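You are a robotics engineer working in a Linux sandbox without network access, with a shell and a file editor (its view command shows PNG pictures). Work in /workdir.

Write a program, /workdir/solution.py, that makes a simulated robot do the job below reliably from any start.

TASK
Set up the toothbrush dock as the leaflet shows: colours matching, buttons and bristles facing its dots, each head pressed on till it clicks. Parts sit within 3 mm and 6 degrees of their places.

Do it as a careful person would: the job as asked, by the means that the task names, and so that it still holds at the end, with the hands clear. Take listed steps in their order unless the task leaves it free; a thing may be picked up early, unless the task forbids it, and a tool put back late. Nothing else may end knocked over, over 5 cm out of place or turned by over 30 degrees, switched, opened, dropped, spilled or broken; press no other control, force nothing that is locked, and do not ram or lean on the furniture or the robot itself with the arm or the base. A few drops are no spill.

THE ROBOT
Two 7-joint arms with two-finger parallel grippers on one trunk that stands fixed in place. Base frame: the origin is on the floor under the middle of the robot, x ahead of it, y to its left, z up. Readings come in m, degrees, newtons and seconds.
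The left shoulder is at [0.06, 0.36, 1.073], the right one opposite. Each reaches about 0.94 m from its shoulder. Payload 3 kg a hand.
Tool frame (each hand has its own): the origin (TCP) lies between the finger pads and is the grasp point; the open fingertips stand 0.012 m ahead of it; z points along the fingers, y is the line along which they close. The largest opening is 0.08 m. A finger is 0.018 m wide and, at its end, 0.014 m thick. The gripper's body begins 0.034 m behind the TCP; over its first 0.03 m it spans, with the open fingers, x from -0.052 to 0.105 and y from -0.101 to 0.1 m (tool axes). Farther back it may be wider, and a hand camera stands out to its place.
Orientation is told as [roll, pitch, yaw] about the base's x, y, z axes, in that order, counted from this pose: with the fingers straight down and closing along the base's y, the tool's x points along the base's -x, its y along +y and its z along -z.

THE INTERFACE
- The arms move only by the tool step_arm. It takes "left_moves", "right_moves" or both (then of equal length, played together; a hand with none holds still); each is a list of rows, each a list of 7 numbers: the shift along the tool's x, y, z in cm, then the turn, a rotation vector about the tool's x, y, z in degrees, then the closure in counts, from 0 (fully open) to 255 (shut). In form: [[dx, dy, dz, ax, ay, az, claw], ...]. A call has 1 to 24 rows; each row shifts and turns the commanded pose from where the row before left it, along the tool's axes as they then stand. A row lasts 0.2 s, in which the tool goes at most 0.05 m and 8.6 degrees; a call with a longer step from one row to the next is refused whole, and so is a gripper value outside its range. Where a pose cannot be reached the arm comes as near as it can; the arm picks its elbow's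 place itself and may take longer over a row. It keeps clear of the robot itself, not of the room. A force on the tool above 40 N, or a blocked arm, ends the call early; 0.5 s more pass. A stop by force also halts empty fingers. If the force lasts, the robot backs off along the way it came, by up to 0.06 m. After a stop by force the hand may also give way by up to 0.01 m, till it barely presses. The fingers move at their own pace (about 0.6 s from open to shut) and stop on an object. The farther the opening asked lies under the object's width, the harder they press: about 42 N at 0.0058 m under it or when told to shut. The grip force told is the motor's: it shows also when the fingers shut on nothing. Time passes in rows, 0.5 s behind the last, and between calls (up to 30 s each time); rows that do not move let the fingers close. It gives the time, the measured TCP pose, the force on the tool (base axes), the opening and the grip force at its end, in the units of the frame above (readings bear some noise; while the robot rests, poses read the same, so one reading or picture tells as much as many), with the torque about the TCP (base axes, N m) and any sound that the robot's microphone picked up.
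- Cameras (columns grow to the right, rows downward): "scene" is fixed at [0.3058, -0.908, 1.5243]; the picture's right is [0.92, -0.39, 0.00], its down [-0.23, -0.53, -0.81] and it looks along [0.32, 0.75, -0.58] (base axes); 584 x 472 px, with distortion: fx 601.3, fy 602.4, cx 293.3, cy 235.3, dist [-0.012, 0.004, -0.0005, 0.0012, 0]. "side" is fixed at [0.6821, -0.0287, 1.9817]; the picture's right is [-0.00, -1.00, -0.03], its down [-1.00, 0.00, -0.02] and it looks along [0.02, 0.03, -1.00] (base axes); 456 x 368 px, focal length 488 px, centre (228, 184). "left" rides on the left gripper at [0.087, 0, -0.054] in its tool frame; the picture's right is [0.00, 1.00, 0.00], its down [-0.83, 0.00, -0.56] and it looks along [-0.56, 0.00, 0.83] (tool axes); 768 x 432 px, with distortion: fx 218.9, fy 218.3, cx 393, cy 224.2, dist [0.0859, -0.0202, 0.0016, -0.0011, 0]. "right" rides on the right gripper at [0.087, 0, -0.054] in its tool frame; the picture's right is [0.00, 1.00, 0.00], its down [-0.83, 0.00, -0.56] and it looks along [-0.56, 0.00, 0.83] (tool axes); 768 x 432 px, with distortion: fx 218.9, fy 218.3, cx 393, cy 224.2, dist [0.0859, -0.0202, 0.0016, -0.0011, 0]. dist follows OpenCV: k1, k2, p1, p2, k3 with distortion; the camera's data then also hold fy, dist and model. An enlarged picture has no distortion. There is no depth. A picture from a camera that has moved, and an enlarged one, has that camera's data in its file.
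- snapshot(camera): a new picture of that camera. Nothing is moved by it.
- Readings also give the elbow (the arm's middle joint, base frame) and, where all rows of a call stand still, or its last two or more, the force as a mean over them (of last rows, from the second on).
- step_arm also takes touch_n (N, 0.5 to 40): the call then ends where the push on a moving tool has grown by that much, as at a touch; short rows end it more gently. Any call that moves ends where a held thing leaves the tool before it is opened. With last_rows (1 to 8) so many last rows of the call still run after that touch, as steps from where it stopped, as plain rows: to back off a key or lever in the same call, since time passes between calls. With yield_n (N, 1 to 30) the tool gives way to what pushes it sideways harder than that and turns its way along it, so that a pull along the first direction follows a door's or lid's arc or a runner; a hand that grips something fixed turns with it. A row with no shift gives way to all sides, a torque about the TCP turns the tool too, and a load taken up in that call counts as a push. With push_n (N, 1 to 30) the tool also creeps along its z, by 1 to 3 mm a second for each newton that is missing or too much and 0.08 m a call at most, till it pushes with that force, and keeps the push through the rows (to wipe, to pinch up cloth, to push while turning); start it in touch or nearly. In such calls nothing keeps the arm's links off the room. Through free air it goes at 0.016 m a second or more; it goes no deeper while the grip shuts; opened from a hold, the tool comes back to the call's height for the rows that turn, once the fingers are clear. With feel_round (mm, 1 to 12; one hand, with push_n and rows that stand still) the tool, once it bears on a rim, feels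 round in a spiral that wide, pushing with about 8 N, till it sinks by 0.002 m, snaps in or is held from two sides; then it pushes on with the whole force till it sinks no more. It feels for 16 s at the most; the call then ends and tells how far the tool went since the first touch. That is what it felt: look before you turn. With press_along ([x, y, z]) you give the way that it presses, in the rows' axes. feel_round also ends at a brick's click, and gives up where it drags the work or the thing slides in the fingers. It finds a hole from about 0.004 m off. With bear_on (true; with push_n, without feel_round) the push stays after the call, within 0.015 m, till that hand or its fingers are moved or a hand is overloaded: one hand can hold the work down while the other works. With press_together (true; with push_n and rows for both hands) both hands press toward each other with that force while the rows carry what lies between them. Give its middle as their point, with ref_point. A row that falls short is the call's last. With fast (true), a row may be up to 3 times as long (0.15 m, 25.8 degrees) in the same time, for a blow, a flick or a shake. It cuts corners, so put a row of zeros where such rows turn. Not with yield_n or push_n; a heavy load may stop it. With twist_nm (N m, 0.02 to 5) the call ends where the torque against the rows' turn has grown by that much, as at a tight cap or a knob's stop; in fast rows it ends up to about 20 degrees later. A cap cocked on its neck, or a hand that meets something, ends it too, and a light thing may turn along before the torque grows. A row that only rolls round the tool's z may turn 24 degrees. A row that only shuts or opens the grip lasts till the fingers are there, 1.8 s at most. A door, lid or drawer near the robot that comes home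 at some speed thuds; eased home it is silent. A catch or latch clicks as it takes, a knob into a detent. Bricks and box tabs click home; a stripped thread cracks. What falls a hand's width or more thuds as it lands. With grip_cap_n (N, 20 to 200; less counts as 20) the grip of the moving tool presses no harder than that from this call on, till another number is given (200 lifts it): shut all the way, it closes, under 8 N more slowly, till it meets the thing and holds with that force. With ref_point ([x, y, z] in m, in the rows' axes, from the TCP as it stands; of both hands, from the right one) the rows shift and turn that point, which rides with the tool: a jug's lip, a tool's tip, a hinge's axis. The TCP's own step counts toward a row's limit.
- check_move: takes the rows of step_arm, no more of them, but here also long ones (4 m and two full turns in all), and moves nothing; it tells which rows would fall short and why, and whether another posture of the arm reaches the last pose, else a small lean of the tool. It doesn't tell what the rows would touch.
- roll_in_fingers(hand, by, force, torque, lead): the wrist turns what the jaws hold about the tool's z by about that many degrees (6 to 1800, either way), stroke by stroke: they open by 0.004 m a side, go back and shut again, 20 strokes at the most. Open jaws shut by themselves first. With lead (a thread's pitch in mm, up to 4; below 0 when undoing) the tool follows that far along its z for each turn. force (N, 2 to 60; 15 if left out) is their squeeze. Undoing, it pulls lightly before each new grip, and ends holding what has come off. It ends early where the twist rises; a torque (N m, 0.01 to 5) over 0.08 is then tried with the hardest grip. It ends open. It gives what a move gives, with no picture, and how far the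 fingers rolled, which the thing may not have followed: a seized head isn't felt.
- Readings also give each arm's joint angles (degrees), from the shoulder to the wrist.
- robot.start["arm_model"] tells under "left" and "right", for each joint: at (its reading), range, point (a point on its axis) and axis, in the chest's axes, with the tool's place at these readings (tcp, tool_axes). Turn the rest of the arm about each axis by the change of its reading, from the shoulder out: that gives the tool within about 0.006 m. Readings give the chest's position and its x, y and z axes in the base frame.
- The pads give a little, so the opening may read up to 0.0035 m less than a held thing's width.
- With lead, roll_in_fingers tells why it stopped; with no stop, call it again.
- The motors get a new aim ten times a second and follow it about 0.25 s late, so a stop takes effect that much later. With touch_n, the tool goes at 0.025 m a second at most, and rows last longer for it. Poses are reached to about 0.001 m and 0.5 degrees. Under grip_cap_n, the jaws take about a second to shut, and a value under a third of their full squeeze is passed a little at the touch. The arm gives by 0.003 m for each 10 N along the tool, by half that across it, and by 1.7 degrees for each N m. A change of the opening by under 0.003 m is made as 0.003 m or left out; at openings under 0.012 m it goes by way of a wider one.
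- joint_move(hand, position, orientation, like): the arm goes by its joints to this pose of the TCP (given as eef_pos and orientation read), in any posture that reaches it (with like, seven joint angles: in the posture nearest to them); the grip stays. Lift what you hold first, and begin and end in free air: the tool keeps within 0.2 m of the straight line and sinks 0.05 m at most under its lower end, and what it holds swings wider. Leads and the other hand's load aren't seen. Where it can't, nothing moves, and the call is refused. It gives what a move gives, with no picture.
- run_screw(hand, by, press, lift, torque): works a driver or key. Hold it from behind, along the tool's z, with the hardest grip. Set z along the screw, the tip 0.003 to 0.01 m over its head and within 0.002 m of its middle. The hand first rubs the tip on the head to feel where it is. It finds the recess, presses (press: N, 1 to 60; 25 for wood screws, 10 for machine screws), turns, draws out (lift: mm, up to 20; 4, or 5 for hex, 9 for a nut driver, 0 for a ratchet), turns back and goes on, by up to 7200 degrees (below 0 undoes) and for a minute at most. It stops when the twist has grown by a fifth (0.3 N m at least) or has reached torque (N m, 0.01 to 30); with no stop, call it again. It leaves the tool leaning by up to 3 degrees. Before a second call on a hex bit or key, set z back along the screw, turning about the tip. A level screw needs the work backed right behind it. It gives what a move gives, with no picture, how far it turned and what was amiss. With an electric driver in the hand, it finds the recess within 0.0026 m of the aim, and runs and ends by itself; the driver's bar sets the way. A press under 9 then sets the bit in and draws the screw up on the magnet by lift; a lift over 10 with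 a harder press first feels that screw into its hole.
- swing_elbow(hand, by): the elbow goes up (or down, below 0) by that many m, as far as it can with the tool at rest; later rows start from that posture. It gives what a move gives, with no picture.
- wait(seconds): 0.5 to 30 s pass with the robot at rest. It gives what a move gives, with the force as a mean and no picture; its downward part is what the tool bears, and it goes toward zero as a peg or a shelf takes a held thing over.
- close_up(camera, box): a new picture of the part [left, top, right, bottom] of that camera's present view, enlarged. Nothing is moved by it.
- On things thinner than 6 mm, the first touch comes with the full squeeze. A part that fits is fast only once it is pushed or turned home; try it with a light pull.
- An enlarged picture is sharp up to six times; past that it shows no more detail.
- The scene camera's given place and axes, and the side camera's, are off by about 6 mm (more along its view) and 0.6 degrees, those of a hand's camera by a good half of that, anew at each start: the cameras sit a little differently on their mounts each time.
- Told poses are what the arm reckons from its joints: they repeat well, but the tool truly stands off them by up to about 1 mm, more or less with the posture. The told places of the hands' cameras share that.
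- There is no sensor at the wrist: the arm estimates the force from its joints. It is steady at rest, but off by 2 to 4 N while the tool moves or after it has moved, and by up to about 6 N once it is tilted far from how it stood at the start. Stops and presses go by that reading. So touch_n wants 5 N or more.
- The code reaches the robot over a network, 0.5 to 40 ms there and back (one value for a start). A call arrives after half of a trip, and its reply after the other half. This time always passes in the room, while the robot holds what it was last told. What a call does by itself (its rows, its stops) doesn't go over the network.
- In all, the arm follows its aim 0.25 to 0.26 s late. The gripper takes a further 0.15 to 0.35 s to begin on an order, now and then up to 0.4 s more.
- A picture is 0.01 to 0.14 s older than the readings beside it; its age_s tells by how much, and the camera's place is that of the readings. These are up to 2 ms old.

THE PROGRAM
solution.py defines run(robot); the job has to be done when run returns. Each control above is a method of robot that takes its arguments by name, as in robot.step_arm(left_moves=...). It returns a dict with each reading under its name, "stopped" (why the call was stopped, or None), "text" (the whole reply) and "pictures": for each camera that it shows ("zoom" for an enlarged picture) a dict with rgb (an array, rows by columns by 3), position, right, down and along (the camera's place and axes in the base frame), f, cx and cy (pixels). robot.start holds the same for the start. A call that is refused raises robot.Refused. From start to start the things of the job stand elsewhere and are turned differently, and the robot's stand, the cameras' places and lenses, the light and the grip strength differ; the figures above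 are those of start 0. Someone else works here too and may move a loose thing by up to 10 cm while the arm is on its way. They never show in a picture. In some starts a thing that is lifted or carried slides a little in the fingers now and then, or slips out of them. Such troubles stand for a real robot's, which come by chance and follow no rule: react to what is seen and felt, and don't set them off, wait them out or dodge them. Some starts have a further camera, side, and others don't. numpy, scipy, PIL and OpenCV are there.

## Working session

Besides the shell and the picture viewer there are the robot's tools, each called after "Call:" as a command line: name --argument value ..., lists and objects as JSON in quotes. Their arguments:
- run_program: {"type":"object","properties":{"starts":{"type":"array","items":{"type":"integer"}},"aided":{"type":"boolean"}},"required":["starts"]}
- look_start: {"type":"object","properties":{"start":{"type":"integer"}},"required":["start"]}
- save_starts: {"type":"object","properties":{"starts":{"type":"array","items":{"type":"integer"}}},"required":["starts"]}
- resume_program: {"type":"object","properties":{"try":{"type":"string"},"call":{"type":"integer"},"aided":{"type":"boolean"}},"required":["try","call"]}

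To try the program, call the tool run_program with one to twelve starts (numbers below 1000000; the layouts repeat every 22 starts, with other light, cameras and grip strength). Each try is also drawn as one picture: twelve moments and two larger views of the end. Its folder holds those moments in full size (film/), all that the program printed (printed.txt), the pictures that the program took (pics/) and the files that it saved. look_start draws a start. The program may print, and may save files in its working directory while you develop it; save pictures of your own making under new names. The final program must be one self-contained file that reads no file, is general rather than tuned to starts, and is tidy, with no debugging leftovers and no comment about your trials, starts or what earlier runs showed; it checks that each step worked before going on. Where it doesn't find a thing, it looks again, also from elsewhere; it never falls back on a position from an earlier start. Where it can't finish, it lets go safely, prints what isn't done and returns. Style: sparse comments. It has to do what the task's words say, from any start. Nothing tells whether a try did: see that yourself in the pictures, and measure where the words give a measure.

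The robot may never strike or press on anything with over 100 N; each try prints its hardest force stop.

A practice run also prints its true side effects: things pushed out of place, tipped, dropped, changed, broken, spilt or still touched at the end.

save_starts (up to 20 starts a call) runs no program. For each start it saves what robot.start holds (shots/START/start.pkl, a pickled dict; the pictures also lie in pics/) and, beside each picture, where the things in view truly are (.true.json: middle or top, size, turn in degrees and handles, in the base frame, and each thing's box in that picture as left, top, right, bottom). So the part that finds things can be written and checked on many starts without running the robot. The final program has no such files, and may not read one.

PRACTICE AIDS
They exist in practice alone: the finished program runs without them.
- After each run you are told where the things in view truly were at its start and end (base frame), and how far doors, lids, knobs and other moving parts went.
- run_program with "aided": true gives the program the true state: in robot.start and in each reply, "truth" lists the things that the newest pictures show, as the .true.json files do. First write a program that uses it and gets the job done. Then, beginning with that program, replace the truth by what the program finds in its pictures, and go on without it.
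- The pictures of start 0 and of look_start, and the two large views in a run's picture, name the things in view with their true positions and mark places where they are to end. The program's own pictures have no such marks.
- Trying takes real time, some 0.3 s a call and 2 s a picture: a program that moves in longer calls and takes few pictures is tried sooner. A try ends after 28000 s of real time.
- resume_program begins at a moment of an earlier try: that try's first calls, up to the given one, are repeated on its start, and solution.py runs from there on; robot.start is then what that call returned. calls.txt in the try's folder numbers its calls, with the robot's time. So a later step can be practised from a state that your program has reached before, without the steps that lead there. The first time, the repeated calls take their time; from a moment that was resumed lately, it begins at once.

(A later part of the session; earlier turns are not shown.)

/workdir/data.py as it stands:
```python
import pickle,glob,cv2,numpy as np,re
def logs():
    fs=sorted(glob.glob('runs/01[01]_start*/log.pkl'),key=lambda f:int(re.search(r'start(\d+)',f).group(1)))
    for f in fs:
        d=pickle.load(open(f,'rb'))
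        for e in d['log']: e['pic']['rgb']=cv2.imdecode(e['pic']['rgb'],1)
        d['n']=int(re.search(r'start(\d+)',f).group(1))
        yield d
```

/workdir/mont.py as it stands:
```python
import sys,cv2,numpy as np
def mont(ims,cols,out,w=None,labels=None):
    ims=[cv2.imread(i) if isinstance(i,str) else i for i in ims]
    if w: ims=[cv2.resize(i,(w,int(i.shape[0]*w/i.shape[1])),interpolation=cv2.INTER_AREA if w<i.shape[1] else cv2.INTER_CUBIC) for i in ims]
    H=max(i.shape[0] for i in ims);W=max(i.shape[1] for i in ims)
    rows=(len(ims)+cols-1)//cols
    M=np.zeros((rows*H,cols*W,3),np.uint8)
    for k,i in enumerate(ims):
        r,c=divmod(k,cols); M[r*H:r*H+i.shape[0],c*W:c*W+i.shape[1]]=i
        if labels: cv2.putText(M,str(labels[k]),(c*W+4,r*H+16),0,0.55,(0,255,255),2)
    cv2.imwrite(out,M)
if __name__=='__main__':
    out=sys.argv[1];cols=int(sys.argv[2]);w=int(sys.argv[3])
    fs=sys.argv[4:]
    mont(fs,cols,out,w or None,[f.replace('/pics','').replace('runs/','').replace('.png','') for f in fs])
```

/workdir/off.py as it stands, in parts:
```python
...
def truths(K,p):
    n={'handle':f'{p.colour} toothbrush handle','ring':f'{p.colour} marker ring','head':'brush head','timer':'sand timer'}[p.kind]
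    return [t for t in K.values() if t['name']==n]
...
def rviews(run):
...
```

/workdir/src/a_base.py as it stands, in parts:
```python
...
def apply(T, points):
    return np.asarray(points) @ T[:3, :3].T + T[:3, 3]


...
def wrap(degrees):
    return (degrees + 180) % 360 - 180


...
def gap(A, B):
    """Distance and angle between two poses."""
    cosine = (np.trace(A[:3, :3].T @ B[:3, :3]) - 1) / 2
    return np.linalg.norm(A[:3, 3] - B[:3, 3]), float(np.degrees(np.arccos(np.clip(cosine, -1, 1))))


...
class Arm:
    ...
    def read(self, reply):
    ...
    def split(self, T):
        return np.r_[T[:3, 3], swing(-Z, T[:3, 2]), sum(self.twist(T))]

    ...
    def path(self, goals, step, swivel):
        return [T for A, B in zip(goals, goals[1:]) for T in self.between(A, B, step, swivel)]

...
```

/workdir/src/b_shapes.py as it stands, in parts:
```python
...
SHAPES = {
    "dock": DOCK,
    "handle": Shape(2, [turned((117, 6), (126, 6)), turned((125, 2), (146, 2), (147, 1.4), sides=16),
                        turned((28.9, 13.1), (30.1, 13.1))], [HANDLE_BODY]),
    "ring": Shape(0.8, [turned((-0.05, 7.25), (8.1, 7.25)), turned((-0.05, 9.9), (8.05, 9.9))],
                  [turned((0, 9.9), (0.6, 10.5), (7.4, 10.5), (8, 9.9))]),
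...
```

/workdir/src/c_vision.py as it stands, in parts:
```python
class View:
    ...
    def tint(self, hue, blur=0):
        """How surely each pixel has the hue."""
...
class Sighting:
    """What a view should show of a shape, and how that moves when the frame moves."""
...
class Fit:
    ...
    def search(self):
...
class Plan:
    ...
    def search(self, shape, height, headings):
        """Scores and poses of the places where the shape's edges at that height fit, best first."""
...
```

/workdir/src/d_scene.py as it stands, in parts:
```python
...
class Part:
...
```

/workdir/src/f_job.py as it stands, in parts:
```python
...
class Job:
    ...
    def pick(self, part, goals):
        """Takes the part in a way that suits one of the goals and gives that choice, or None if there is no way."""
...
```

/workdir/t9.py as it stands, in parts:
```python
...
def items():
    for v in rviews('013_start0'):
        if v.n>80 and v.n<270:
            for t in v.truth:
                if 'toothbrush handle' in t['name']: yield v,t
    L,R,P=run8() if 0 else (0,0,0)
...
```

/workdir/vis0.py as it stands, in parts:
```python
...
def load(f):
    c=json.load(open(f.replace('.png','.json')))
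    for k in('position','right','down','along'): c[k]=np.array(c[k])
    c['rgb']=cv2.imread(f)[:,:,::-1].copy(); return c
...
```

Call:
run_program --starts '[3,4,8,10,11,12,13,14]' --aided true

```text
start 3: the program ran to its end; ended at 607 s after 350 calls; force stops 0; side effects: none; picture: runs/016_start3/film.png
truly, at the start (base frame, m): toothbrush dock middle [0.683, 0.009, 0.755], turned -134.0 degrees; blue toothbrush handle middle [0.703, 0.39, 0.82], turned -50.0 degrees; blue marker ring middle [0.698, -0.3, 0.75], turned 118.0 degrees; pink toothbrush handle middle [0.649, 0.262, 0.82], turned -115.0 degrees; pink marker ring middle [0.704, -0.365, 0.75], turned 11.0 degrees; green toothbrush handle middle [0.731, 0.284, 0.82], turned -65.0 degrees; green marker ring middle [0.64, -0.208, 0.75], turned -91.0 degrees; orange toothbrush handle middle [0.621, 0.369, 0.82], turned -25.0 degrees; orange marker ring middle [0.647, -0.433, 0.744], turned -93.0 degrees; sand timer middle [0.8, 0.359, 0.791], turned -75.0 degrees; brush head middle [0.758, -0.21, 0.792], turned -111.0 degrees; brush head middle [0.757, -0.259, 0.792], turned -76.0 degrees; brush head middle [0.757, -0.308, 0.792], turned -56.0 degrees; brush head middle [0.755, -0.354, 0.792], turned -101.0 degrees; handle tray middle [0.717, 0.337, 0.753], turned -75.0 degrees; brush head tray middle [0.699, -0.281, 0.753], turned -91.0 degrees
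truly, at the end (base frame, m): toothbrush dock middle [0.64, 0.02, 0.755], turned 90.0 degrees; blue toothbrush handle middle [0.634, -0.075, 0.822], turned 89.0 degrees; blue marker ring middle [0.634, -0.076, 0.87], turned 138.0 degrees; pink toothbrush handle middle [0.633, -0.028, 0.822], turned 90.0 degrees; pink marker ring middle [0.633, -0.028, 0.87], turned 40.0 degrees; green toothbrush handle middle [0.634, 0.02, 0.822], turned 88.0 degrees; green marker ring middle [0.633, 0.021, 0.87], turned -67.0 degrees; orange toothbrush handle middle [0.635, 0.068, 0.822], turned 89.0 degrees; orange marker ring middle [0.635, 0.069, 0.87], turned -53.0 degrees; sand timer middle [0.635, 0.116, 0.793], turned -106.0 degrees; brush head middle [0.637, 0.068, 0.917], turned 90.0 degrees; brush head middle [0.636, 0.02, 0.918], turned 90.0 degrees; brush head middle [0.635, -0.028, 0.917], turned 90.0 degrees; brush head middle [0.636, -0.075, 0.918], turned 90.0 degrees; handle tray middle [0.718, 0.337, 0.753], turned -75.0 degrees; brush head tray middle [0.699, -0.282, 0.753], turned -91.0 degrees
The dock is set up.
calls 350 pics 71 real 798 cpu 52

start 4: the program ran to its end; ended at 671 s after 380 calls; force stops 0; side effects: none; picture: runs/016_start4/film.png
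truly, at the start (base frame, m): toothbrush dock middle [0.734, -0.036, 0.755], turned -111.0 degrees; blue toothbrush handle middle [0.753, 0.31, 0.82], turned -55.0 degrees; blue marker ring middle [0.749, -0.423, 0.75], turned -143.0 degrees; pink toothbrush handle middle [0.689, 0.186, 0.82], turned -120.0 degrees; pink marker ring middle [0.655, -0.393, 0.75], turned -106.0 degrees; green toothbrush handle middle [0.773, 0.202, 0.82], turned -70.0 degrees; green marker ring middle [0.686, -0.273, 0.75], turned -88.0 degrees; orange toothbrush handle middle [0.669, 0.295, 0.82], turned -30.0 degrees; orange marker ring middle [0.729, -0.329, 0.75], turned -84.0 degrees; sand timer middle [0.846, 0.271, 0.791], turned -80.0 degrees; brush head middle [0.804, -0.267, 0.792], turned -108.0 degrees; brush head middle [0.806, -0.316, 0.792], turned -73.0 degrees; brush head middle [0.808, -0.365, 0.792], turned -53.0 degrees; brush head middle [0.81, -0.411, 0.792], turned -98.0 degrees; brush head tray middle [0.749, -0.342, 0.753], turned -88.0 degrees; handle tray middle [0.763, 0.256, 0.753], turned -80.0 degrees
truly, at the end (base frame, m): toothbrush dock middle [0.708, -0.033, 0.755], turned 60.0 degrees; blue toothbrush handle middle [0.655, -0.113, 0.822], turned 60.0 degrees; blue marker ring middle [0.655, -0.113, 0.87], turned -110.0 degrees; pink toothbrush handle middle [0.679, -0.071, 0.822], turned 60.0 degrees; pink marker ring middle [0.679, -0.071, 0.87], turned -76.0 degrees; green toothbrush handle middle [0.704, -0.03, 0.822], turned 60.0 degrees; green marker ring middle [0.704, -0.03, 0.87], turned -68.0 degrees; orange toothbrush handle middle [0.728, 0.012, 0.822], turned 60.0 degrees; orange marker ring middle [0.727, 0.012, 0.87], turned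 -54.0 degrees; sand timer middle [0.752, 0.053, 0.793], turned -140.0 degrees; brush head middle [0.729, 0.011, 0.917], turned 60.0 degrees; brush head middle [0.705, -0.03, 0.917], turned 59.0 degrees; brush head middle [0.681, -0.072, 0.918], turned 60.0 degrees; brush head middle [0.657, -0.114, 0.918], turned 60.0 degrees; brush head tray middle [0.749, -0.342, 0.753], turned -88.0 degrees
Trouble: the green ring is not where it was.
The dock is set up.
calls 380 pics 80 real 869 cpu 68

start 8: the program ran to its end; ended at 781 s after 445 calls; force stops 0; side effects: none; picture: runs/016_start8/film.png
truly, at the start (base frame, m): toothbrush dock middle [0.7, -0.049, 0.755], turned 126.0 degrees; blue toothbrush handle middle [0.727, 0.349, 0.82], turned -67.0 degrees; blue marker ring middle [0.707, -0.476, 0.744], turned 72.0 degrees; pink toothbrush handle middle [0.638, 0.242, 0.82], turned -132.0 degrees; pink marker ring middle [0.596, -0.309, 0.75], turned -58.0 degrees; green toothbrush handle middle [0.723, 0.239, 0.82], turned -82.0 degrees; green marker ring middle [0.655, -0.268, 0.75], turned -90.0 degrees; orange toothbrush handle middle [0.642, 0.352, 0.82], turned -42.0 degrees; orange marker ring middle [0.721, -0.429, 0.75], turned -131.0 degrees; sand timer middle [0.81, 0.291, 0.791], turned -92.0 degrees; brush head middle [0.773, -0.268, 0.792], turned -110.0 degrees; brush head middle [0.773, -0.317, 0.792], turned -75.0 degrees; brush head middle [0.773, -0.365, 0.792], turned -55.0 degrees; brush head middle [0.773, -0.412, 0.792], turned -100.0 degrees; handle tray middle [0.725, 0.294, 0.753], turned -92.0 degrees; brush head tray middle [0.715, -0.34, 0.753], turned -90.0 degrees
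truly, at the end (base frame, m): toothbrush dock middle [0.651, 0.0, 0.755], turned 90.0 degrees; blue toothbrush handle middle [0.644, -0.096, 0.822], turned 89.0 degrees; blue marker ring middle [0.644, -0.096, 0.87], turned 110.0 degrees; pink toothbrush handle middle [0.644, -0.049, 0.822], turned 90.0 degrees; pink marker ring middle [0.644, -0.048, 0.87], turned -14.0 degrees; green toothbrush handle middle [0.645, 0.0, 0.822], turned 88.0 degrees; green marker ring middle [0.645, 0.0, 0.87], turned -70.0 degrees; orange toothbrush handle middle [0.645, 0.047, 0.822], turned 90.0 degrees; orange marker ring middle [0.645, 0.047, 0.87], turned -92.0 degrees; sand timer middle [0.646, 0.096, 0.793], turned -122.0 degrees; brush head middle [0.647, 0.047, 0.917], turned 89.0 degrees; brush head middle [0.646, 0.0, 0.917], turned 89.0 degrees; brush head middle [0.646, -0.049, 0.917], turned 89.0 degrees; brush head middle [0.646, -0.096, 0.919], turned 89.0 degrees; brush head tray middle [0.715, -0.34, 0.753], turned -90.0 degrees; handle tray middle [0.725, 0.294, 0.753], turned -92.0 degrees
Trouble: the blue ring was not gripped.
Trouble: the orange handle is not where it was.
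The dock is set up.
calls 445 pics 93 real 1025 cpu 88

start 10: the program ran to its end; ended at 592 s after 349 calls; force stops 0; side effects: none; picture: runs/016_start10/film.png
truly, at the start (base frame, m): toothbrush dock middle [0.707, 0.033, 0.755], turned 153.0 degrees; blue toothbrush handle middle [0.746, 0.386, 0.82], turned -72.0 degrees; blue marker ring middle [0.595, -0.206, 0.75], turned -112.0 degrees; pink toothbrush handle middle [0.648, 0.288, 0.82], turned -137.0 degrees; pink marker ring middle [0.714, -0.31, 0.75], turned 16.0 degrees; green toothbrush handle middle [0.732, 0.277, 0.82], turned -87.0 degrees; green marker ring middle [0.655, -0.168, 0.75], turned -90.0 degrees; orange toothbrush handle middle [0.662, 0.397, 0.82], turned -47.0 degrees; orange marker ring middle [0.606, -0.247, 0.75], turned 17.0 degrees; sand timer middle [0.823, 0.32, 0.791], turned -97.0 degrees; brush head middle [0.773, -0.168, 0.792], turned -110.0 degrees; brush head middle [0.773, -0.217, 0.792], turned -75.0 degrees; brush head middle [0.773, -0.265, 0.792], turned -55.0 degrees; brush head middle [0.773, -0.312, 0.792], turned -100.0 degrees; brush head tray middle [0.715, -0.24, 0.753], turned -90.0 degrees; handle tray middle [0.739, 0.331, 0.753], turned -97.0 degrees
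truly, at the end (base frame, m): toothbrush dock middle [0.651, 0.04, 0.755], turned 90.0 degrees; blue toothbrush handle middle [0.644, -0.056, 0.822], turned 90.0 degrees; blue marker ring middle [0.644, -0.056, 0.87], turned -142.0 degrees; pink toothbrush handle middle [0.644, -0.008, 0.822], turned 90.0 degrees; pink marker ring middle [0.644, -0.008, 0.87], turned 54.0 degrees; green toothbrush handle middle [0.645, 0.041, 0.822], turned 88.0 degrees; green marker ring middle [0.644, 0.04, 0.87], turned -70.0 degrees; orange toothbrush handle middle [0.645, 0.088, 0.822], turned 91.0 degrees; orange marker ring middle [0.645, 0.089, 0.87], turned 67.0 degrees; sand timer middle [0.644, 0.136, 0.793], turned -127.0 degrees; brush head middle [0.647, 0.088, 0.917], turned 90.0 degrees; brush head middle [0.646, 0.041, 0.918], turned 90.0 degrees; brush head middle [0.646, -0.008, 0.917], turned 90.0 degrees; brush head middle [0.646, -0.056, 0.917], turned 90.0 degrees; handle tray middle [0.739, 0.331, 0.753], turned -97.0 degrees; brush head tray middle [0.715, -0.24, 0.753], turned -90.0 degrees
The dock is set up.
calls 349 pics 71 real 782 cpu 51

start 11: the program ran to its end; ended at 785 s after 424 calls; force stops 0; side effects: none; picture: runs/016_start11/film.png
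truly, at the start (base frame, m): toothbrush dock middle [0.702, -0.111, 0.755], turned -38.0 degrees; blue toothbrush handle middle [0.737, 0.245, 0.82], turned -62.0 degrees; blue marker ring middle [0.696, -0.47, 0.75], turned 138.0 degrees; pink toothbrush handle middle [0.659, 0.13, 0.82], turned -127.0 degrees; pink marker ring middle [0.676, -0.532, 0.744], turned -111.0 degrees; green toothbrush handle middle [0.744, 0.135, 0.82], turned -77.0 degrees; green marker ring middle [0.654, -0.305, 0.75], turned -92.0 degrees; orange toothbrush handle middle [0.653, 0.24, 0.82], turned -37.0 degrees; orange marker ring middle [0.689, -0.414, 0.75], turned 109.0 degrees; sand timer middle [0.826, 0.196, 0.791], turned -87.0 degrees; brush head middle [0.772, -0.308, 0.792], turned -112.0 degrees; brush head middle [0.77, -0.357, 0.792], turned -77.0 degrees; brush head middle [0.769, -0.406, 0.792], turned -57.0 degrees; brush head middle [0.767, -0.452, 0.792], turned -102.0 degrees; brush head tray middle [0.711, -0.379, 0.753], turned -92.0 degrees; handle tray middle [0.741, 0.19, 0.753], turned -87.0 degrees
truly, at the end (base frame, m): toothbrush dock middle [0.669, -0.084, 0.755], turned 60.0 degrees; blue toothbrush handle middle [0.616, -0.163, 0.822], turned 60.0 degrees; blue marker ring middle [0.615, -0.163, 0.87], turned 168.0 degrees; pink toothbrush handle middle [0.64, -0.122, 0.822], turned 61.0 degrees; pink marker ring middle [0.64, -0.122, 0.87], turned -30.0 degrees; green toothbrush handle middle [0.664, -0.08, 0.822], turned 60.0 degrees; green marker ring middle [0.664, -0.08, 0.87], turned 100.0 degrees; orange toothbrush handle middle [0.687, -0.039, 0.822], turned 59.0 degrees; orange marker ring middle [0.688, -0.039, 0.87], turned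 139.0 degrees; sand timer middle [0.826, 0.196, 0.791], turned -86.0 degrees; brush head middle [0.689, -0.039, 0.917], turned 61.0 degrees; brush head middle [0.665, -0.081, 0.917], turned 60.0 degrees; brush head middle [0.642, -0.123, 0.918], turned 60.0 degrees; brush head middle [0.617, -0.164, 0.917], turned 59.0 degrees; brush head tray middle [0.711, -0.378, 0.753], turned -92.0 degrees
Trouble: the green handle is not where it was.
Trouble: the left hand was stopped on its way.
Trouble: the left hand was stopped on its way.
Trouble: the left hand was stopped on its way.
Trouble: the left hand was stopped on its way.
Trouble: the left hand was stopped on its way.
Trouble: the left hand was stopped on its way.
Trouble: the left hand was stopped on its way.
Stopped: giving up.
Not done: timer at hole 5.
calls 424 pics 91 real 990 cpu 83

start 12: the program ran to its end; ended at 623 s after 353 calls; force stops 0; side effects: none; picture: runs/016_start12/film.png
truly, at the start (base frame, m): toothbrush dock middle [0.742, 0.008, 0.755], turned -115.0 degrees; blue toothbrush handle middle [0.752, 0.395, 0.82], turned -60.0 degrees; blue marker ring middle [0.706, -0.286, 0.75], turned -169.0 degrees; pink toothbrush handle middle [0.677, 0.278, 0.82], turned -125.0 degrees; pink marker ring middle [0.766, -0.32, 0.75], turned 84.0 degrees; green toothbrush handle middle [0.761, 0.285, 0.82], turned -75.0 degrees; green marker ring middle [0.702, -0.221, 0.75], turned -89.0 degrees; orange toothbrush handle middle [0.667, 0.388, 0.82], turned -35.0 degrees; orange marker ring middle [0.652, -0.354, 0.75], turned 66.0 degrees; sand timer middle [0.842, 0.347, 0.791], turned -85.0 degrees; brush head middle [0.82, -0.218, 0.792], turned -109.0 degrees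; brush head middle [0.821, -0.267, 0.792], turned -74.0 degrees; brush head middle [0.822, -0.316, 0.792], turned -54.0 degrees; brush head middle [0.823, -0.362, 0.792], turned -99.0 degrees; brush head tray middle [0.763, -0.292, 0.753], turned -89.0 degrees; handle tray middle [0.757, 0.34, 0.753], turned -85.0 degrees
truly, at the end (base frame, m): toothbrush dock middle [0.681, 0.02, 0.755], turned 90.0 degrees; blue toothbrush handle middle [0.675, -0.077, 0.822], turned 90.0 degrees; blue marker ring middle [0.675, -0.077, 0.87], turned -149.0 degrees; pink toothbrush handle middle [0.675, -0.028, 0.822], turned 90.0 degrees; pink marker ring middle [0.675, -0.029, 0.87], turned 133.0 degrees; green toothbrush handle middle [0.675, 0.019, 0.822], turned 89.0 degrees; green marker ring middle [0.674, 0.019, 0.87], turned -69.0 degrees; orange toothbrush handle middle [0.675, 0.067, 0.822], turned 90.0 degrees; orange marker ring middle [0.675, 0.067, 0.87], turned 106.0 degrees; sand timer middle [0.675, 0.116, 0.793], turned -115.0 degrees; brush head middle [0.676, 0.067, 0.917], turned 90.0 degrees; brush head middle [0.676, 0.019, 0.917], turned 90.0 degrees; brush head middle [0.677, -0.028, 0.917], turned 90.0 degrees; brush head middle [0.677, -0.076, 0.917], turned 90.0 degrees; handle tray middle [0.757, 0.34, 0.753], turned -85.0 degrees
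The dock is set up.
calls 353 pics 70 real 832 cpu 52

start 13: the program ran to its end; ended at 888 s after 455 calls; force stops 0; side effects: none; picture: runs/016_start13/film.png
truly, at the start (base frame, m): toothbrush dock middle [0.759, -0.123, 0.755], turned -167.0 degrees; blue toothbrush handle middle [0.739, 0.237, 0.82], turned -48.0 degrees; blue marker ring middle [0.653, -0.376, 0.75], turned 1.0 degrees; pink toothbrush handle middle [0.69, 0.107, 0.82], turned -113.0 degrees; pink marker ring middle [0.65, -0.472, 0.75], turned 167.0 degrees; green toothbrush handle middle [0.772, 0.132, 0.82], turned -63.0 degrees; green marker ring middle [0.705, -0.318, 0.75], turned -90.0 degrees; orange toothbrush handle middle [0.658, 0.212, 0.82], turned -23.0 degrees; orange marker ring middle [0.706, -0.531, 0.744], turned -158.0 degrees; sand timer middle [0.837, 0.209, 0.791], turned -73.0 degrees; brush head middle [0.823, -0.318, 0.792], turned -110.0 degrees; brush head middle [0.823, -0.367, 0.792], turned -75.0 degrees; brush head middle [0.823, -0.415, 0.792], turned -55.0 degrees; brush head middle [0.823, -0.462, 0.792], turned -100.0 degrees; handle tray middle [0.755, 0.184, 0.753], turned -73.0 degrees
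truly, at the end (base frame, m): toothbrush dock middle [0.691, -0.094, 0.755], turned 60.0 degrees; blue toothbrush handle middle [0.638, -0.174, 0.822], turned 60.0 degrees; blue marker ring middle [0.637, -0.174, 0.87], turned 22.0 degrees; pink toothbrush handle middle [0.661, -0.132, 0.822], turned 61.0 degrees; pink marker ring middle [0.661, -0.132, 0.87], turned -163.0 degrees; green toothbrush handle middle [0.685, -0.091, 0.822], turned 61.0 degrees; green marker ring middle [0.685, -0.09, 0.87], turned -38.0 degrees; orange toothbrush handle middle [0.709, -0.049, 0.822], turned 60.0 degrees; orange marker ring middle [0.709, -0.049, 0.87], turned -89.0 degrees; sand timer middle [0.734, -0.007, 0.793], turned -124.0 degrees; brush head middle [0.711, -0.05, 0.917], turned 60.0 degrees; brush head middle [0.687, -0.091, 0.917], turned 60.0 degrees; brush head middle [0.663, -0.133, 0.918], turned 59.0 degrees; brush head middle [0.64, -0.175, 0.919], turned 59.0 degrees; brush head tray middle [0.764, -0.39, 0.753], turned -90.0 degrees
Trouble: the orange handle does not sit right.
Trouble: the pink ring was not gripped.
Trouble: the pink ring is not where it was.
The dock is set up.
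calls 455 pics 100 real 1107 cpu 135

start 14: the program ran to its end; ended at 1353 s after 615 calls; force stops 0; side effects: none; picture: runs/016_start14/film.png
truly, at the start (base frame, m): toothbrush dock middle [0.722, -0.098, 0.755], turned -46.0 degrees; blue toothbrush handle middle [0.75, 0.272, 0.82], turned -63.0 degrees; blue marker ring middle [0.655, -0.383, 0.75], turned 175.0 degrees; pink toothbrush handle middle [0.669, 0.16, 0.82], turned -128.0 degrees; pink marker ring middle [0.754, -0.529, 0.744], turned 74.0 degrees; green toothbrush handle middle [0.753, 0.162, 0.82], turned -78.0 degrees; green marker ring middle [0.687, -0.296, 0.75], turned -96.0 degrees; orange toothbrush handle middle [0.665, 0.27, 0.82], turned -38.0 degrees; orange marker ring middle [0.647, -0.448, 0.75], turned 146.0 degrees; sand timer middle [0.837, 0.22, 0.791], turned -88.0 degrees; brush head middle [0.805, -0.307, 0.792], turned -116.0 degrees; brush head middle [0.8, -0.356, 0.792], turned -81.0 degrees; brush head middle [0.795, -0.404, 0.792], turned -61.0 degrees; brush head middle [0.79, -0.45, 0.792], turned -106.0 degrees; handle tray middle [0.752, 0.217, 0.753], turned -88.0 degrees
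truly, at the end (base frame, m): toothbrush dock middle [0.697, -0.053, 0.755], turned 60.0 degrees; blue toothbrush handle middle [0.644, -0.133, 0.822], turned 60.0 degrees; blue marker ring middle [0.644, -0.133, 0.87], turned -156.0 degrees; pink toothbrush handle middle [0.669, -0.092, 0.822], turned 60.0 degrees; pink marker ring middle [0.668, -0.092, 0.87], turned 134.0 degrees; green toothbrush handle middle [0.693, -0.05, 0.822], turned 59.0 degrees; green marker ring middle [0.693, -0.05, 0.87], turned -76.0 degrees; orange toothbrush handle middle [0.716, -0.008, 0.822], turned 61.0 degrees; orange marker ring middle [0.715, -0.008, 0.87], turned -152.0 degrees; sand timer middle [0.74, 0.034, 0.793], turned -138.0 degrees; brush head middle [0.717, -0.009, 0.917], turned 60.0 degrees; brush head middle [0.694, -0.051, 0.917], turned 61.0 degrees; brush head middle [0.67, -0.093, 0.918], turned 61.0 degrees; brush head middle [0.645, -0.134, 0.918], turned 60.0 degrees; brush head tray middle [0.739, -0.373, 0.753], turned -96.0 degrees
Trouble: the green ring is not where it was.
Trouble: the green handle is not where it was.
Trouble: the pink ring is not where it was.
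Trouble: the pink ring is not where it was.
Trouble: the pink ring is not where it was.
Trouble: the pink ring was not gripped.
Trouble: the pink ring was not gripped.
Trouble: the pink ring is not where it was.
The dock is set up.
calls 615 pics 152 real 1567 cpu 264
```

```bash
cd /workdir && t(){ grep -n TROUBLE runs/$1/log.txt | sed 's/^[0-9]*://' | tr '\n' ';' | cut -c1-420; echo; }; for s in 11 8 13 14 4; do t 016_start$s; done; awk '/INSTALL timer/{f=1} f' runs/016_start11/log.txt | grep -v truth | head -12 | cut -c1-250; grep -B3 -A1 "TROUBLE the green handle" runs/016_start11/log.txt | cut -c1-150; grep -B3 -A1 "TROUBLE the orange handle" runs/016_start8/log.txt | cut -c1-150;  grep -B3 -A1 "TROUBLE the green handle" runs/016_start14/log.txt | cut -c1-150
```

```text
[173] TROUBLE the green handle is not where it was;[380] TROUBLE the left hand was stopped on its way;[383] TROUBLE the left hand was stopped on its way;[384] TROUBLE the left hand was stopped on its way;[385] TROUBLE the left hand was stopped on its way;[389] TROUBLE the left hand was stopped on its way;[407] TROUBLE the left hand was stopped on its way;[422] TROUBLE the left hand was stopped on its way;[422] TROUBL

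[229] TROUBLE the blue ring was not gripped;[278] TROUBLE the orange handle is not where it was;

[145] TROUBLE the orange handle does not sit right;[232] TROUBLE the pink ring was not gripped;[252] TROUBLE the pink ring is not where it was;

[173] TROUBLE the green ring is not where it was;[210] TROUBLE the green handle is not where it was;[249] TROUBLE the pink ring is not where it was;[269] TROUBLE the pink ring is not where it was;[290] TROUBLE the pink ring is not where it was;[328] TROUBLE the pink ring was not gripped;[364] TROUBLE the pink ring was not gripped;[399] TROUBLE the pink ring is not where it was;

[165] TROUBLE the green ring is not where it was;

[377] INSTALL timer 4 clock None
[377]   choose timer left cost 1.7 open 38 tilt 15 in-part 180 take h-20 put h-70  1.0s
[379]   follow off right [2.1 1.  1.6] 0.5
[380]    REPLY step_arm {} stopped in row 13 (left hand): the arm was blocked | 
[380] TROUBLE the left hand was stopped on its way
[381]   follow off left [2.7 0.4 0.4] 0.6
[382]   grip 80 -> 79.8
[383]    REPLY step_arm {} stopped in row 7 (left hand): the arm was blocked (forearm on something outside) | 
[383] TROUBLE the left hand was stopped on its way
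[384]    REPLY step_arm {} stopped in row 5 (left hand): the arm was blocked (forearm on something outside) | 
[384] TROUBLE the left hand was stopped on its way
[385]    REPLY step_arm {} stopped in row 5 (left hand): the arm was blocked | 
[173]       truth brush head [0.769, -0.405, 0.792] h -147.0 tilt 0 foot 0.749
[173]       truth brush head tray [0.711, -0.378, 0.753] h 178.0 tilt 0 foot 0.74
[173]   in hand green ring 0.94/0.93 0.94/0.93 w 19.7 change [0.3 0.7 0. ] [-0.  0. -0.]
[173] TROUBLE the green handle is not where it was
[173]   seat 0.83/0.17 moved [0. 0. 0.] foot off [ 0.1  0.  50.5] 0.1
[278]       truth orange marker ring [0.643, 0.054, 0.871] h 177.0 tilt 4 foot 0.866
[278]       truth brush head [0.65, 0.049, 0.938] h 0.0 tilt 2 foot 0.895
[278]   in hand head 0.21/0.00 0.85/1.00 w 10.6 change [ 4.3  0.6 19.5] [0.  0.1 0.4]
[278] TROUBLE the orange handle is not where it was
[278]   seat 0.13/1.00 moved [0. 0. 0.] foot off [ 0.9  0.3 20.4] 0.2
[207]   lower [-0.3 -0.2  0.9] 0.2 F [-0.4  0.4 -1.1]
[208]   grip 31 -> 30.9
[210]       truth green marker ring [0.693, -0.05, 0.87] h -165.0 tilt 0 foot 0.866
[210] TROUBLE the green handle is not where it was
[210]   seat 0.92/0.25 moved [0. 0. 0.] foot off  
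```

View /workdir/runs/016_start11/film.png

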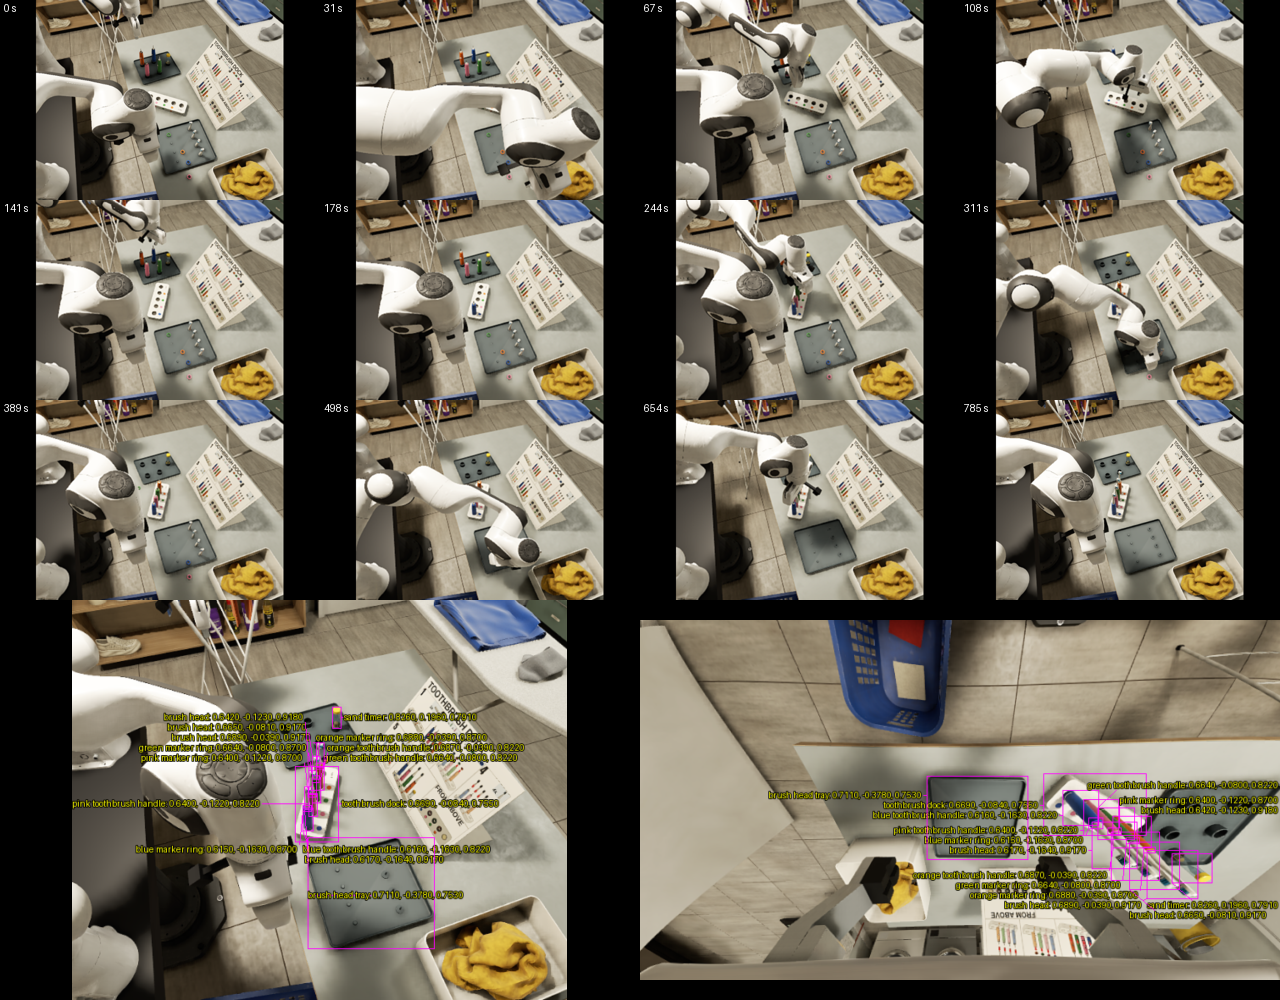

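```bash
cd /workdir && cat > solution.py <<'E'
import numpy as np
def run(robot):
    s=robot.start
    for k in s:
        if k.startswith(('left','right')) : print(k,s[k])
    for c in ('scene','side','right','left'):
        try: robot.snapshot(camera=c)
        except robot.Refused as e: print(c,e)
E
python3 mont.py pics/a.png 3 420 runs/016_start11/v0173_held.jpg runs/016_start14/v0210_verify.jpg runs/016_start8/v0278_held.jpg runs/016_start14/v0249_locate.jpg runs/016_start14/v0269_locate.jpg runs/016_start14/v0290_locate.jpg; grep "pink.*ring\|TROUB" runs/016_start14/log.txt | awk -F'[][]' '$2>240 && $2<440' | cut -c1-135
```

```text
[245]   choose pink ring right cost 1.7 open 31 tilt 0 in-part 180 take h-60 put h0  0.5s
[249] TROUBLE the pink ring is not where it was
[249]   locate pink ring 0.97/0.09 0.98/0.10 [753.1, -529.9, 739.7] h-180.0 t0.0 moved [0. 0. 0.] 0.0 True
[266]     pink ring None [753.4, -530.0, 739.7] h-180.0 t0.0 True
[266]   choose pink ring right cost 1.6 open 31 tilt 0 in-part 180 take h-60 put h0  0.4s
[269] TROUBLE the pink ring is not where it was
[269]   locate pink ring 0.97/0.08 0.97/0.09 [753.4, -530.0, 739.7] h-180.0 t0.0 moved [0. 0. 0.] 0.0 True
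[286]     pink ring None [753.2, -529.5, 739.7] h-180.0 t0.0 True
[286]   choose pink ring right cost 1.6 open 31 tilt 0 in-part 180 take h-60 put h0  0.5s
[290] TROUBLE the pink ring is not where it was
[290]   locate pink ring 0.97/0.17 0.98/0.18 [753.2, -529.5, 739.7] h-180.0 t0.0 moved [0. 0. 0.] 0.0 True
[320]     pink ring None [667.6, -93.2, 865.4] h-29.9 t0.0 True
[320]   choose pink ring right cost 1.3 open 31 tilt 0 in-part 180 take h30 put h30  0.2s
[323]   locate pink ring 0.61/0.68 0.54/0.68 [663.4, -94.4, 865.4] h-29.9 t0.0 moved [-4.2 -1.2 -0. ] 0.0 True
[323]   choose pink ring right cost 1.0 open 31 tilt 0 in-part 180 take h30 put h30  0.2s
[328] TROUBLE the pink ring was not gripped
[356]     pink ring None [667.5, -93.2, 865.2] h-29.9 t0.0 True
[356]   choose pink ring right cost 1.4 open 31 tilt 0 in-part 180 take h60 put h60  0.2s
[359]   locate pink ring 0.63/0.77 0.64/0.79 [665.0, -96.4, 865.3] h-29.9 t0.0 moved [-2.4 -3.1  0.1] 0.0 True
[359]   choose pink ring right cost 1.0 open 31 tilt 0 in-part 180 take h60 put h60  0.2s
[364] TROUBLE the pink ring was not gripped
[393]     pink ring None [667.6, -92.9, 865.0] h-29.9 t0.0 True
[393]   choose pink ring right cost 1.5 open 31 tilt 0 in-part 180 take h0 put h0  0.2s
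[396]   locate pink ring 0.59/0.55 0.58/0.54 [663.0, -91.9, 865.1] h-29.9 t0.0 moved [-4.6  1.   0.1] 0.0 True
[396]   choose pink ring right cost 1.3 open 31 tilt 0 in-part 180 take h-60 put h-60  0.2s
[399] TROUBLE the pink ring is not where it was
[399]   locate pink ring 0.60/0.44 0.53/0.60 [663.0, -91.9, 865.1] h-29.9 t0.0 moved [0. 0. 0.] 0.0 True
```

Call:
resume_program --try "016_start11" --call 383

```text
start 11: the program ran to its end; ended at 690 s after 4 calls; force stops 0; side effects: airer is still touched; picture: runs/017_start11/film.png
truly, at the start (base frame, m): toothbrush dock middle [0.702, -0.111, 0.755], turned -38.0 degrees; blue toothbrush handle middle [0.737, 0.245, 0.82], turned -62.0 degrees; blue marker ring middle [0.696, -0.47, 0.75], turned 138.0 degrees; pink toothbrush handle middle [0.659, 0.13, 0.82], turned -127.0 degrees; pink marker ring middle [0.676, -0.532, 0.744], turned -111.0 degrees; green toothbrush handle middle [0.744, 0.135, 0.82], turned -77.0 degrees; green marker ring middle [0.654, -0.305, 0.75], turned -92.0 degrees; orange toothbrush handle middle [0.653, 0.24, 0.82], turned -37.0 degrees; orange marker ring middle [0.689, -0.414, 0.75], turned 109.0 degrees; sand timer middle [0.826, 0.196, 0.791], turned -87.0 degrees; brush head middle [0.772, -0.308, 0.792], turned -112.0 degrees; brush head middle [0.77, -0.357, 0.792], turned -77.0 degrees; brush head middle [0.769, -0.406, 0.792], turned -57.0 degrees; brush head middle [0.767, -0.452, 0.792], turned -102.0 degrees; brush head tray middle [0.711, -0.379, 0.753], turned -92.0 degrees; handle tray middle [0.741, 0.19, 0.753], turned -87.0 degrees
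truly, at the end (base frame, m): toothbrush dock middle [0.669, -0.084, 0.755], turned 60.0 degrees; blue toothbrush handle middle [0.616, -0.163, 0.822], turned 60.0 degrees; blue marker ring middle [0.615, -0.163, 0.87], turned 168.0 degrees; pink toothbrush handle middle [0.64, -0.122, 0.822], turned 61.0 degrees; pink marker ring middle [0.64, -0.122, 0.87], turned -30.0 degrees; green toothbrush handle middle [0.664, -0.08, 0.822], turned 60.0 degrees; green marker ring middle [0.664, -0.08, 0.87], turned 100.0 degrees; orange toothbrush handle middle [0.687, -0.039, 0.822], turned 59.0 degrees; orange marker ring middle [0.688, -0.039, 0.87], turned 139.0 degrees; sand timer middle [0.826, 0.196, 0.791], turned -86.0 degrees; brush head middle [0.689, -0.039, 0.917], turned 61.0 degrees; brush head middle [0.665, -0.081, 0.917], turned 60.0 degrees; brush head middle [0.642, -0.123, 0.918], turned 60.0 degrees; brush head middle [0.617, -0.164, 0.917], turned 59.0 degrees; handle tray middle [0.741, 0.19, 0.753], turned -86.0 degrees; brush head tray middle [0.711, -0.378, 0.753], turned -92.0 degrees
left_eef_pos [0.6603, 0.3655, 1.0502]
left_orientation [-1.0, 7.4, -3.5]
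left_force [1.7, 0.7, -0.8]
left_torque [-0.14, 0.21, -0.03]
left_grip_width 0.0798
left_gripper_force 0.0
left_joint angles [-59.8, 34.1, 72.0, 99.8, -30.8, 78.6, 16.5]
left_elbow [0.2269, 0.4918, 1.3209]
right_eef_pos [0.4816, -0.3988, 1.0819]
right_orientation [0.0, 0.4, 0.3]
right_force [0.6, -0.7, 0.5]
right_torque [-0.03, -0.15, 0.03]
right_grip_width 0.0256
right_gripper_force 0.0
right_joint angles [-80.3, -53.8, 61.0, 136.2, 45.3, 81.4, -42.9]
right_elbow [0.0918, -0.1201, 1.292]
left joints allow a turn about the tool's z of [240.0, -110.0]
```

View /workdir/pics/a.png

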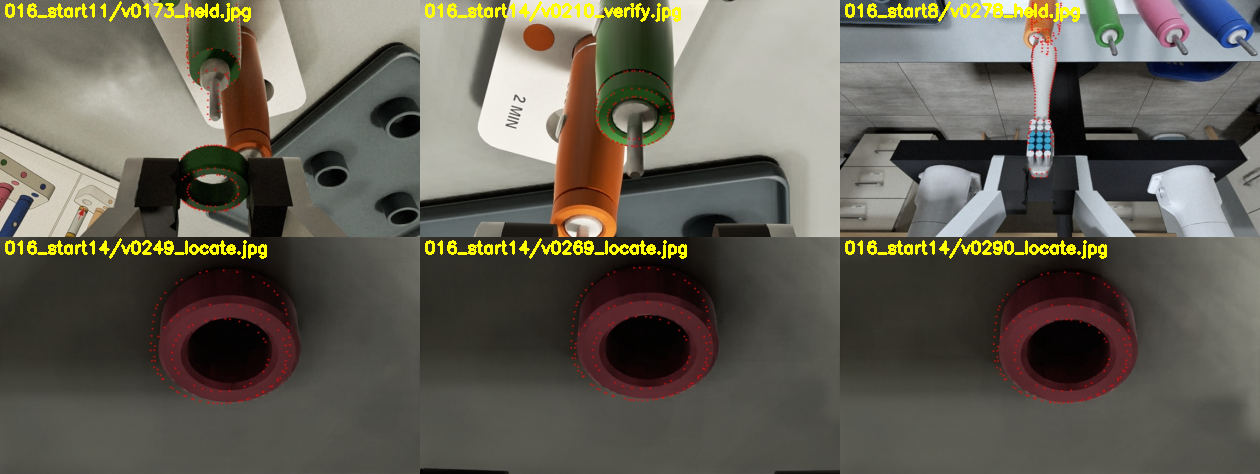

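```bash
cd /workdir && ls runs/017_start11/pics/ ; python3 mont.py pics/a.png 2 640 runs/017_start11/pics/*.png; python3 - <<'E'
import json,glob
for s in range(22):
    for f in glob.glob(f'shots/{s}/pics/*.true.json'):
        a=[t for t in json.load(open(f))['things'] if 'airer' in t['name']]
        if a: print(s,a[0]['centre'],a[0].get('size'),a[0]['yaw'],a[0]['foot_top_z']);break
E
```

```text
429_scene.json
429_scene.png
430_side.json
430_side.png
431_right.json
431_right.png
432_left.json
432_left.png
1 [0.5, 0.9, 0.649] [0.619, 0.499, 1.298] -90.0 [0.0, 1.298]
7 [0.5, 0.95, 0.649] [0.619, 0.499, 1.298] -90.0 [0.0, 1.298]
16 [0.55, 1.0, 0.649] [0.619, 0.499, 1.298] -90.0 [0.0, 1.298]
19 [0.55, 1.0, 0.649] [0.619, 0.499, 1.298] -90.0 [0.0, 1.298]
```

View /workdir/pics/a.png

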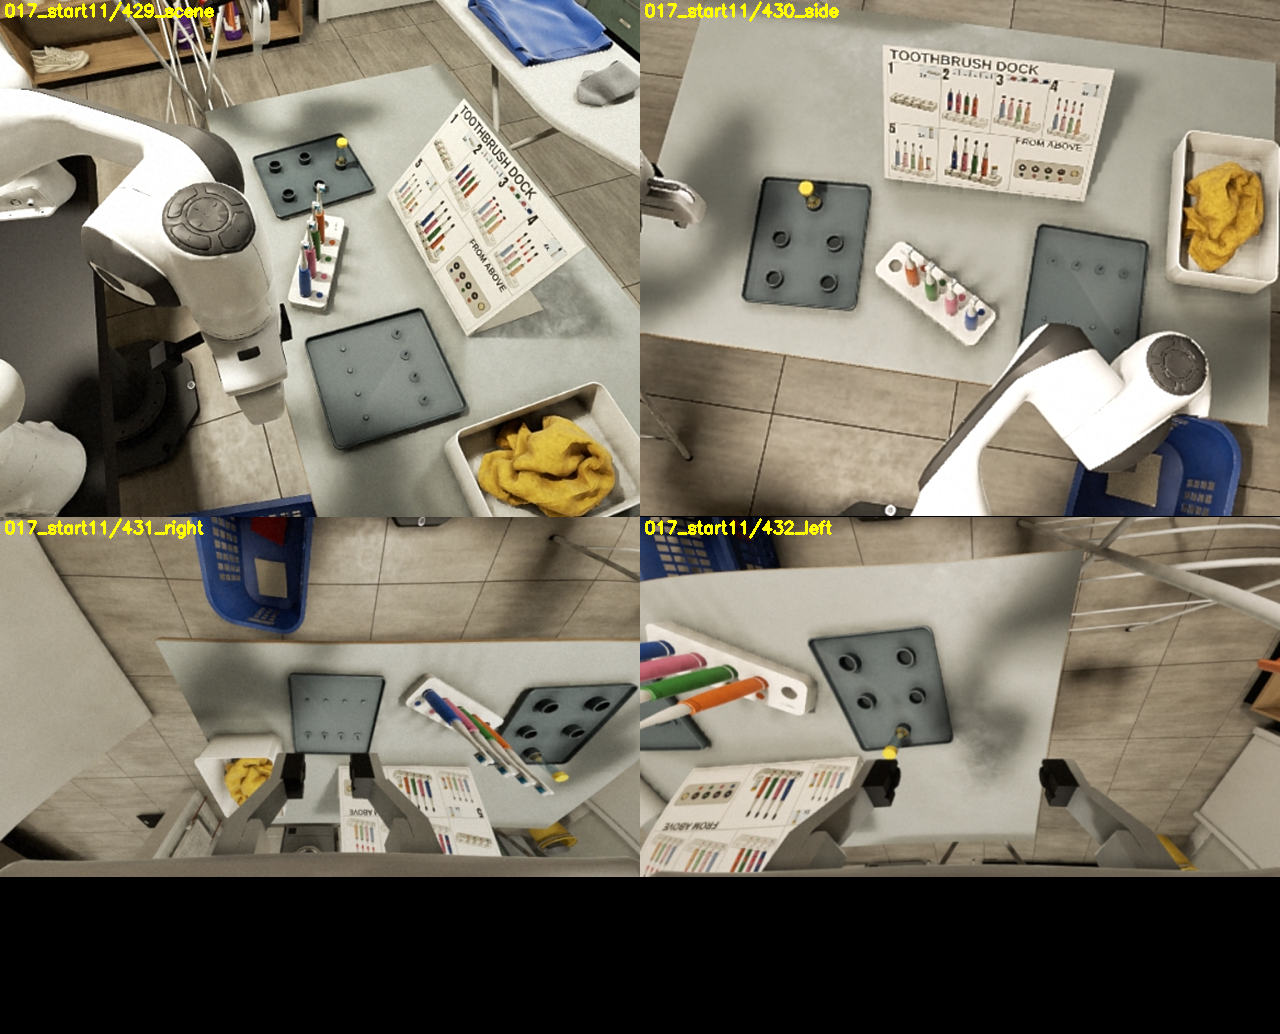

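```bash
cd /workdir && cat > solution.py <<'E'
import numpy as np
def run(robot):
    def p(s,h): print(h,s[h+'_eef_pos'],s[h+'_orientation'],s[h+'_joint angles'],s[h+'_elbow'],s.get('stopped'),s.get('clock'))
    for h in ('left','right'):
        p(robot.start,h)
        for i in range(2):
            r=robot.swing_elbow(hand=h,by=0.3);p(r,h)
        print(r['text'][:260])
        p(robot.step_arm(**{h+'_moves':[[0,0,0,0,0,0,150]]*2}),h)
E
cat > t15.py <<'E'
from off import *
S=collections.defaultdict(list)
for run in sorted(os.path.basename(r) for r in glob.glob('runs/01[456]*')):
    log=open(f'runs/{run}/log.txt').read()
    for v in rviews(run):
        m=re.search(r'\[%d\]   (VERIFY|locate|in hand) (\w+ ring|\w+ handle|head|timer)'%v.n,log)
        if not m: continue
        nm=m[2].split();p=Part(nm[-1],nm[0] if len(nm)>1 else None);th=v.e['things']
        T=min([T for a,T,h in th if a==m[2]],key=lambda T:np.linalg.norm(apply(T,p.shape.middle)-v.hand[:3,3]))
        if not [t for t in truths(dict(enumerate(v.truth)),p) if np.linalg.norm(np.array(t['centre'])-apply(T,p.shape.middle))<.003]: continue
        sc=[(SHAPES[a.split()[-1]],Q) for a,Q,h in th if Q is not T and gap(Q,T)[0]<.2]
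        s=Sighting(v,p.shape,T,T,sc);px=s.pixels[s.count:]
        if len(px)<5: continue
        hsv=v.pick(cv2.cvtColor(cv2.GaussianBlur(v.rgb,None,.7)*v.arm.gains,cv2.COLOR_RGB2HSV),px)
        S[p.colour or p.kind].append((np.median(wrap(hsv[:,0]-p.hue)),np.median(hsv[:,1]),np.median(hsv[:,2]),np.median(hsv[:,1]*hsv[:,2]),v.pick(v.tint(p.hue),px).mean()))
for k,o in S.items(): print(k,len(o),*[n+str(np.percentile(np.array(o)[:,i],[0,2,50,98,100]).round(2 if i in(1,4) else 0).tolist()) for i,n in enumerate(['dh','s','v','sv','tint'])])
E
python3 t15.py
```

```text
blue 134 dh[-37.0, 0.0, 2.0, 6.0, 10.0] s[0.16, 0.53, 0.68, 0.83, 0.84] v[12.0, 20.0, 94.0, 150.0, 152.0] sv[4.0, 15.0, 61.0, 89.0, 94.0] tint[0.1, 0.6, 0.92, 1.0, 1.0]
pink 217 dh[-126.0, 7.0, 11.0, 16.0, 20.0] s[0.21, 0.4, 0.54, 0.7, 0.72] v[17.0, 25.0, 90.0, 186.0, 190.0] sv[9.0, 15.0, 48.0, 79.0, 84.0] tint[0.09, 0.3, 0.9, 1.0, 1.0]
green 143 dh[-12.0, -10.0, -3.0, 8.0, 10.0] s[0.4, 0.42, 0.53, 0.71, 0.73] v[5.0, 12.0, 62.0, 124.0, 134.0] sv[3.0, 7.0, 32.0, 52.0, 55.0] tint[0.08, 0.23, 0.91, 0.99, 1.0]
orange 145 dh[-13.0, -12.0, -3.0, 1.0, 2.0] s[0.62, 0.69, 0.81, 0.92, 0.93] v[13.0, 32.0, 121.0, 196.0, 206.0] sv[11.0, 25.0, 93.0, 145.0, 150.0] tint[0.41, 0.59, 0.97, 1.0, 1.0]
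head 318 dh[-0.0, 2.0, 6.0, 7.0, 13.0] s[0.16, 0.63, 0.73, 0.85, 0.86] v[31.0, 43.0, 109.0, 179.0, 193.0] sv[11.0, 14.0, 71.0, 119.0, 125.0] tint[0.31, 0.46, 0.82, 1.0, 1.0]
timer 56 dh[-4.0, -4.0, -2.0, 4.0, 5.0] s[0.37, 0.44, 0.81, 0.87, 0.88] v[67.0, 69.0, 91.0, 187.0, 195.0] sv[57.0, 58.0, 71.0, 143.0, 146.0] tint[0.65, 0.67, 0.94, 1.0, 1.0]
```

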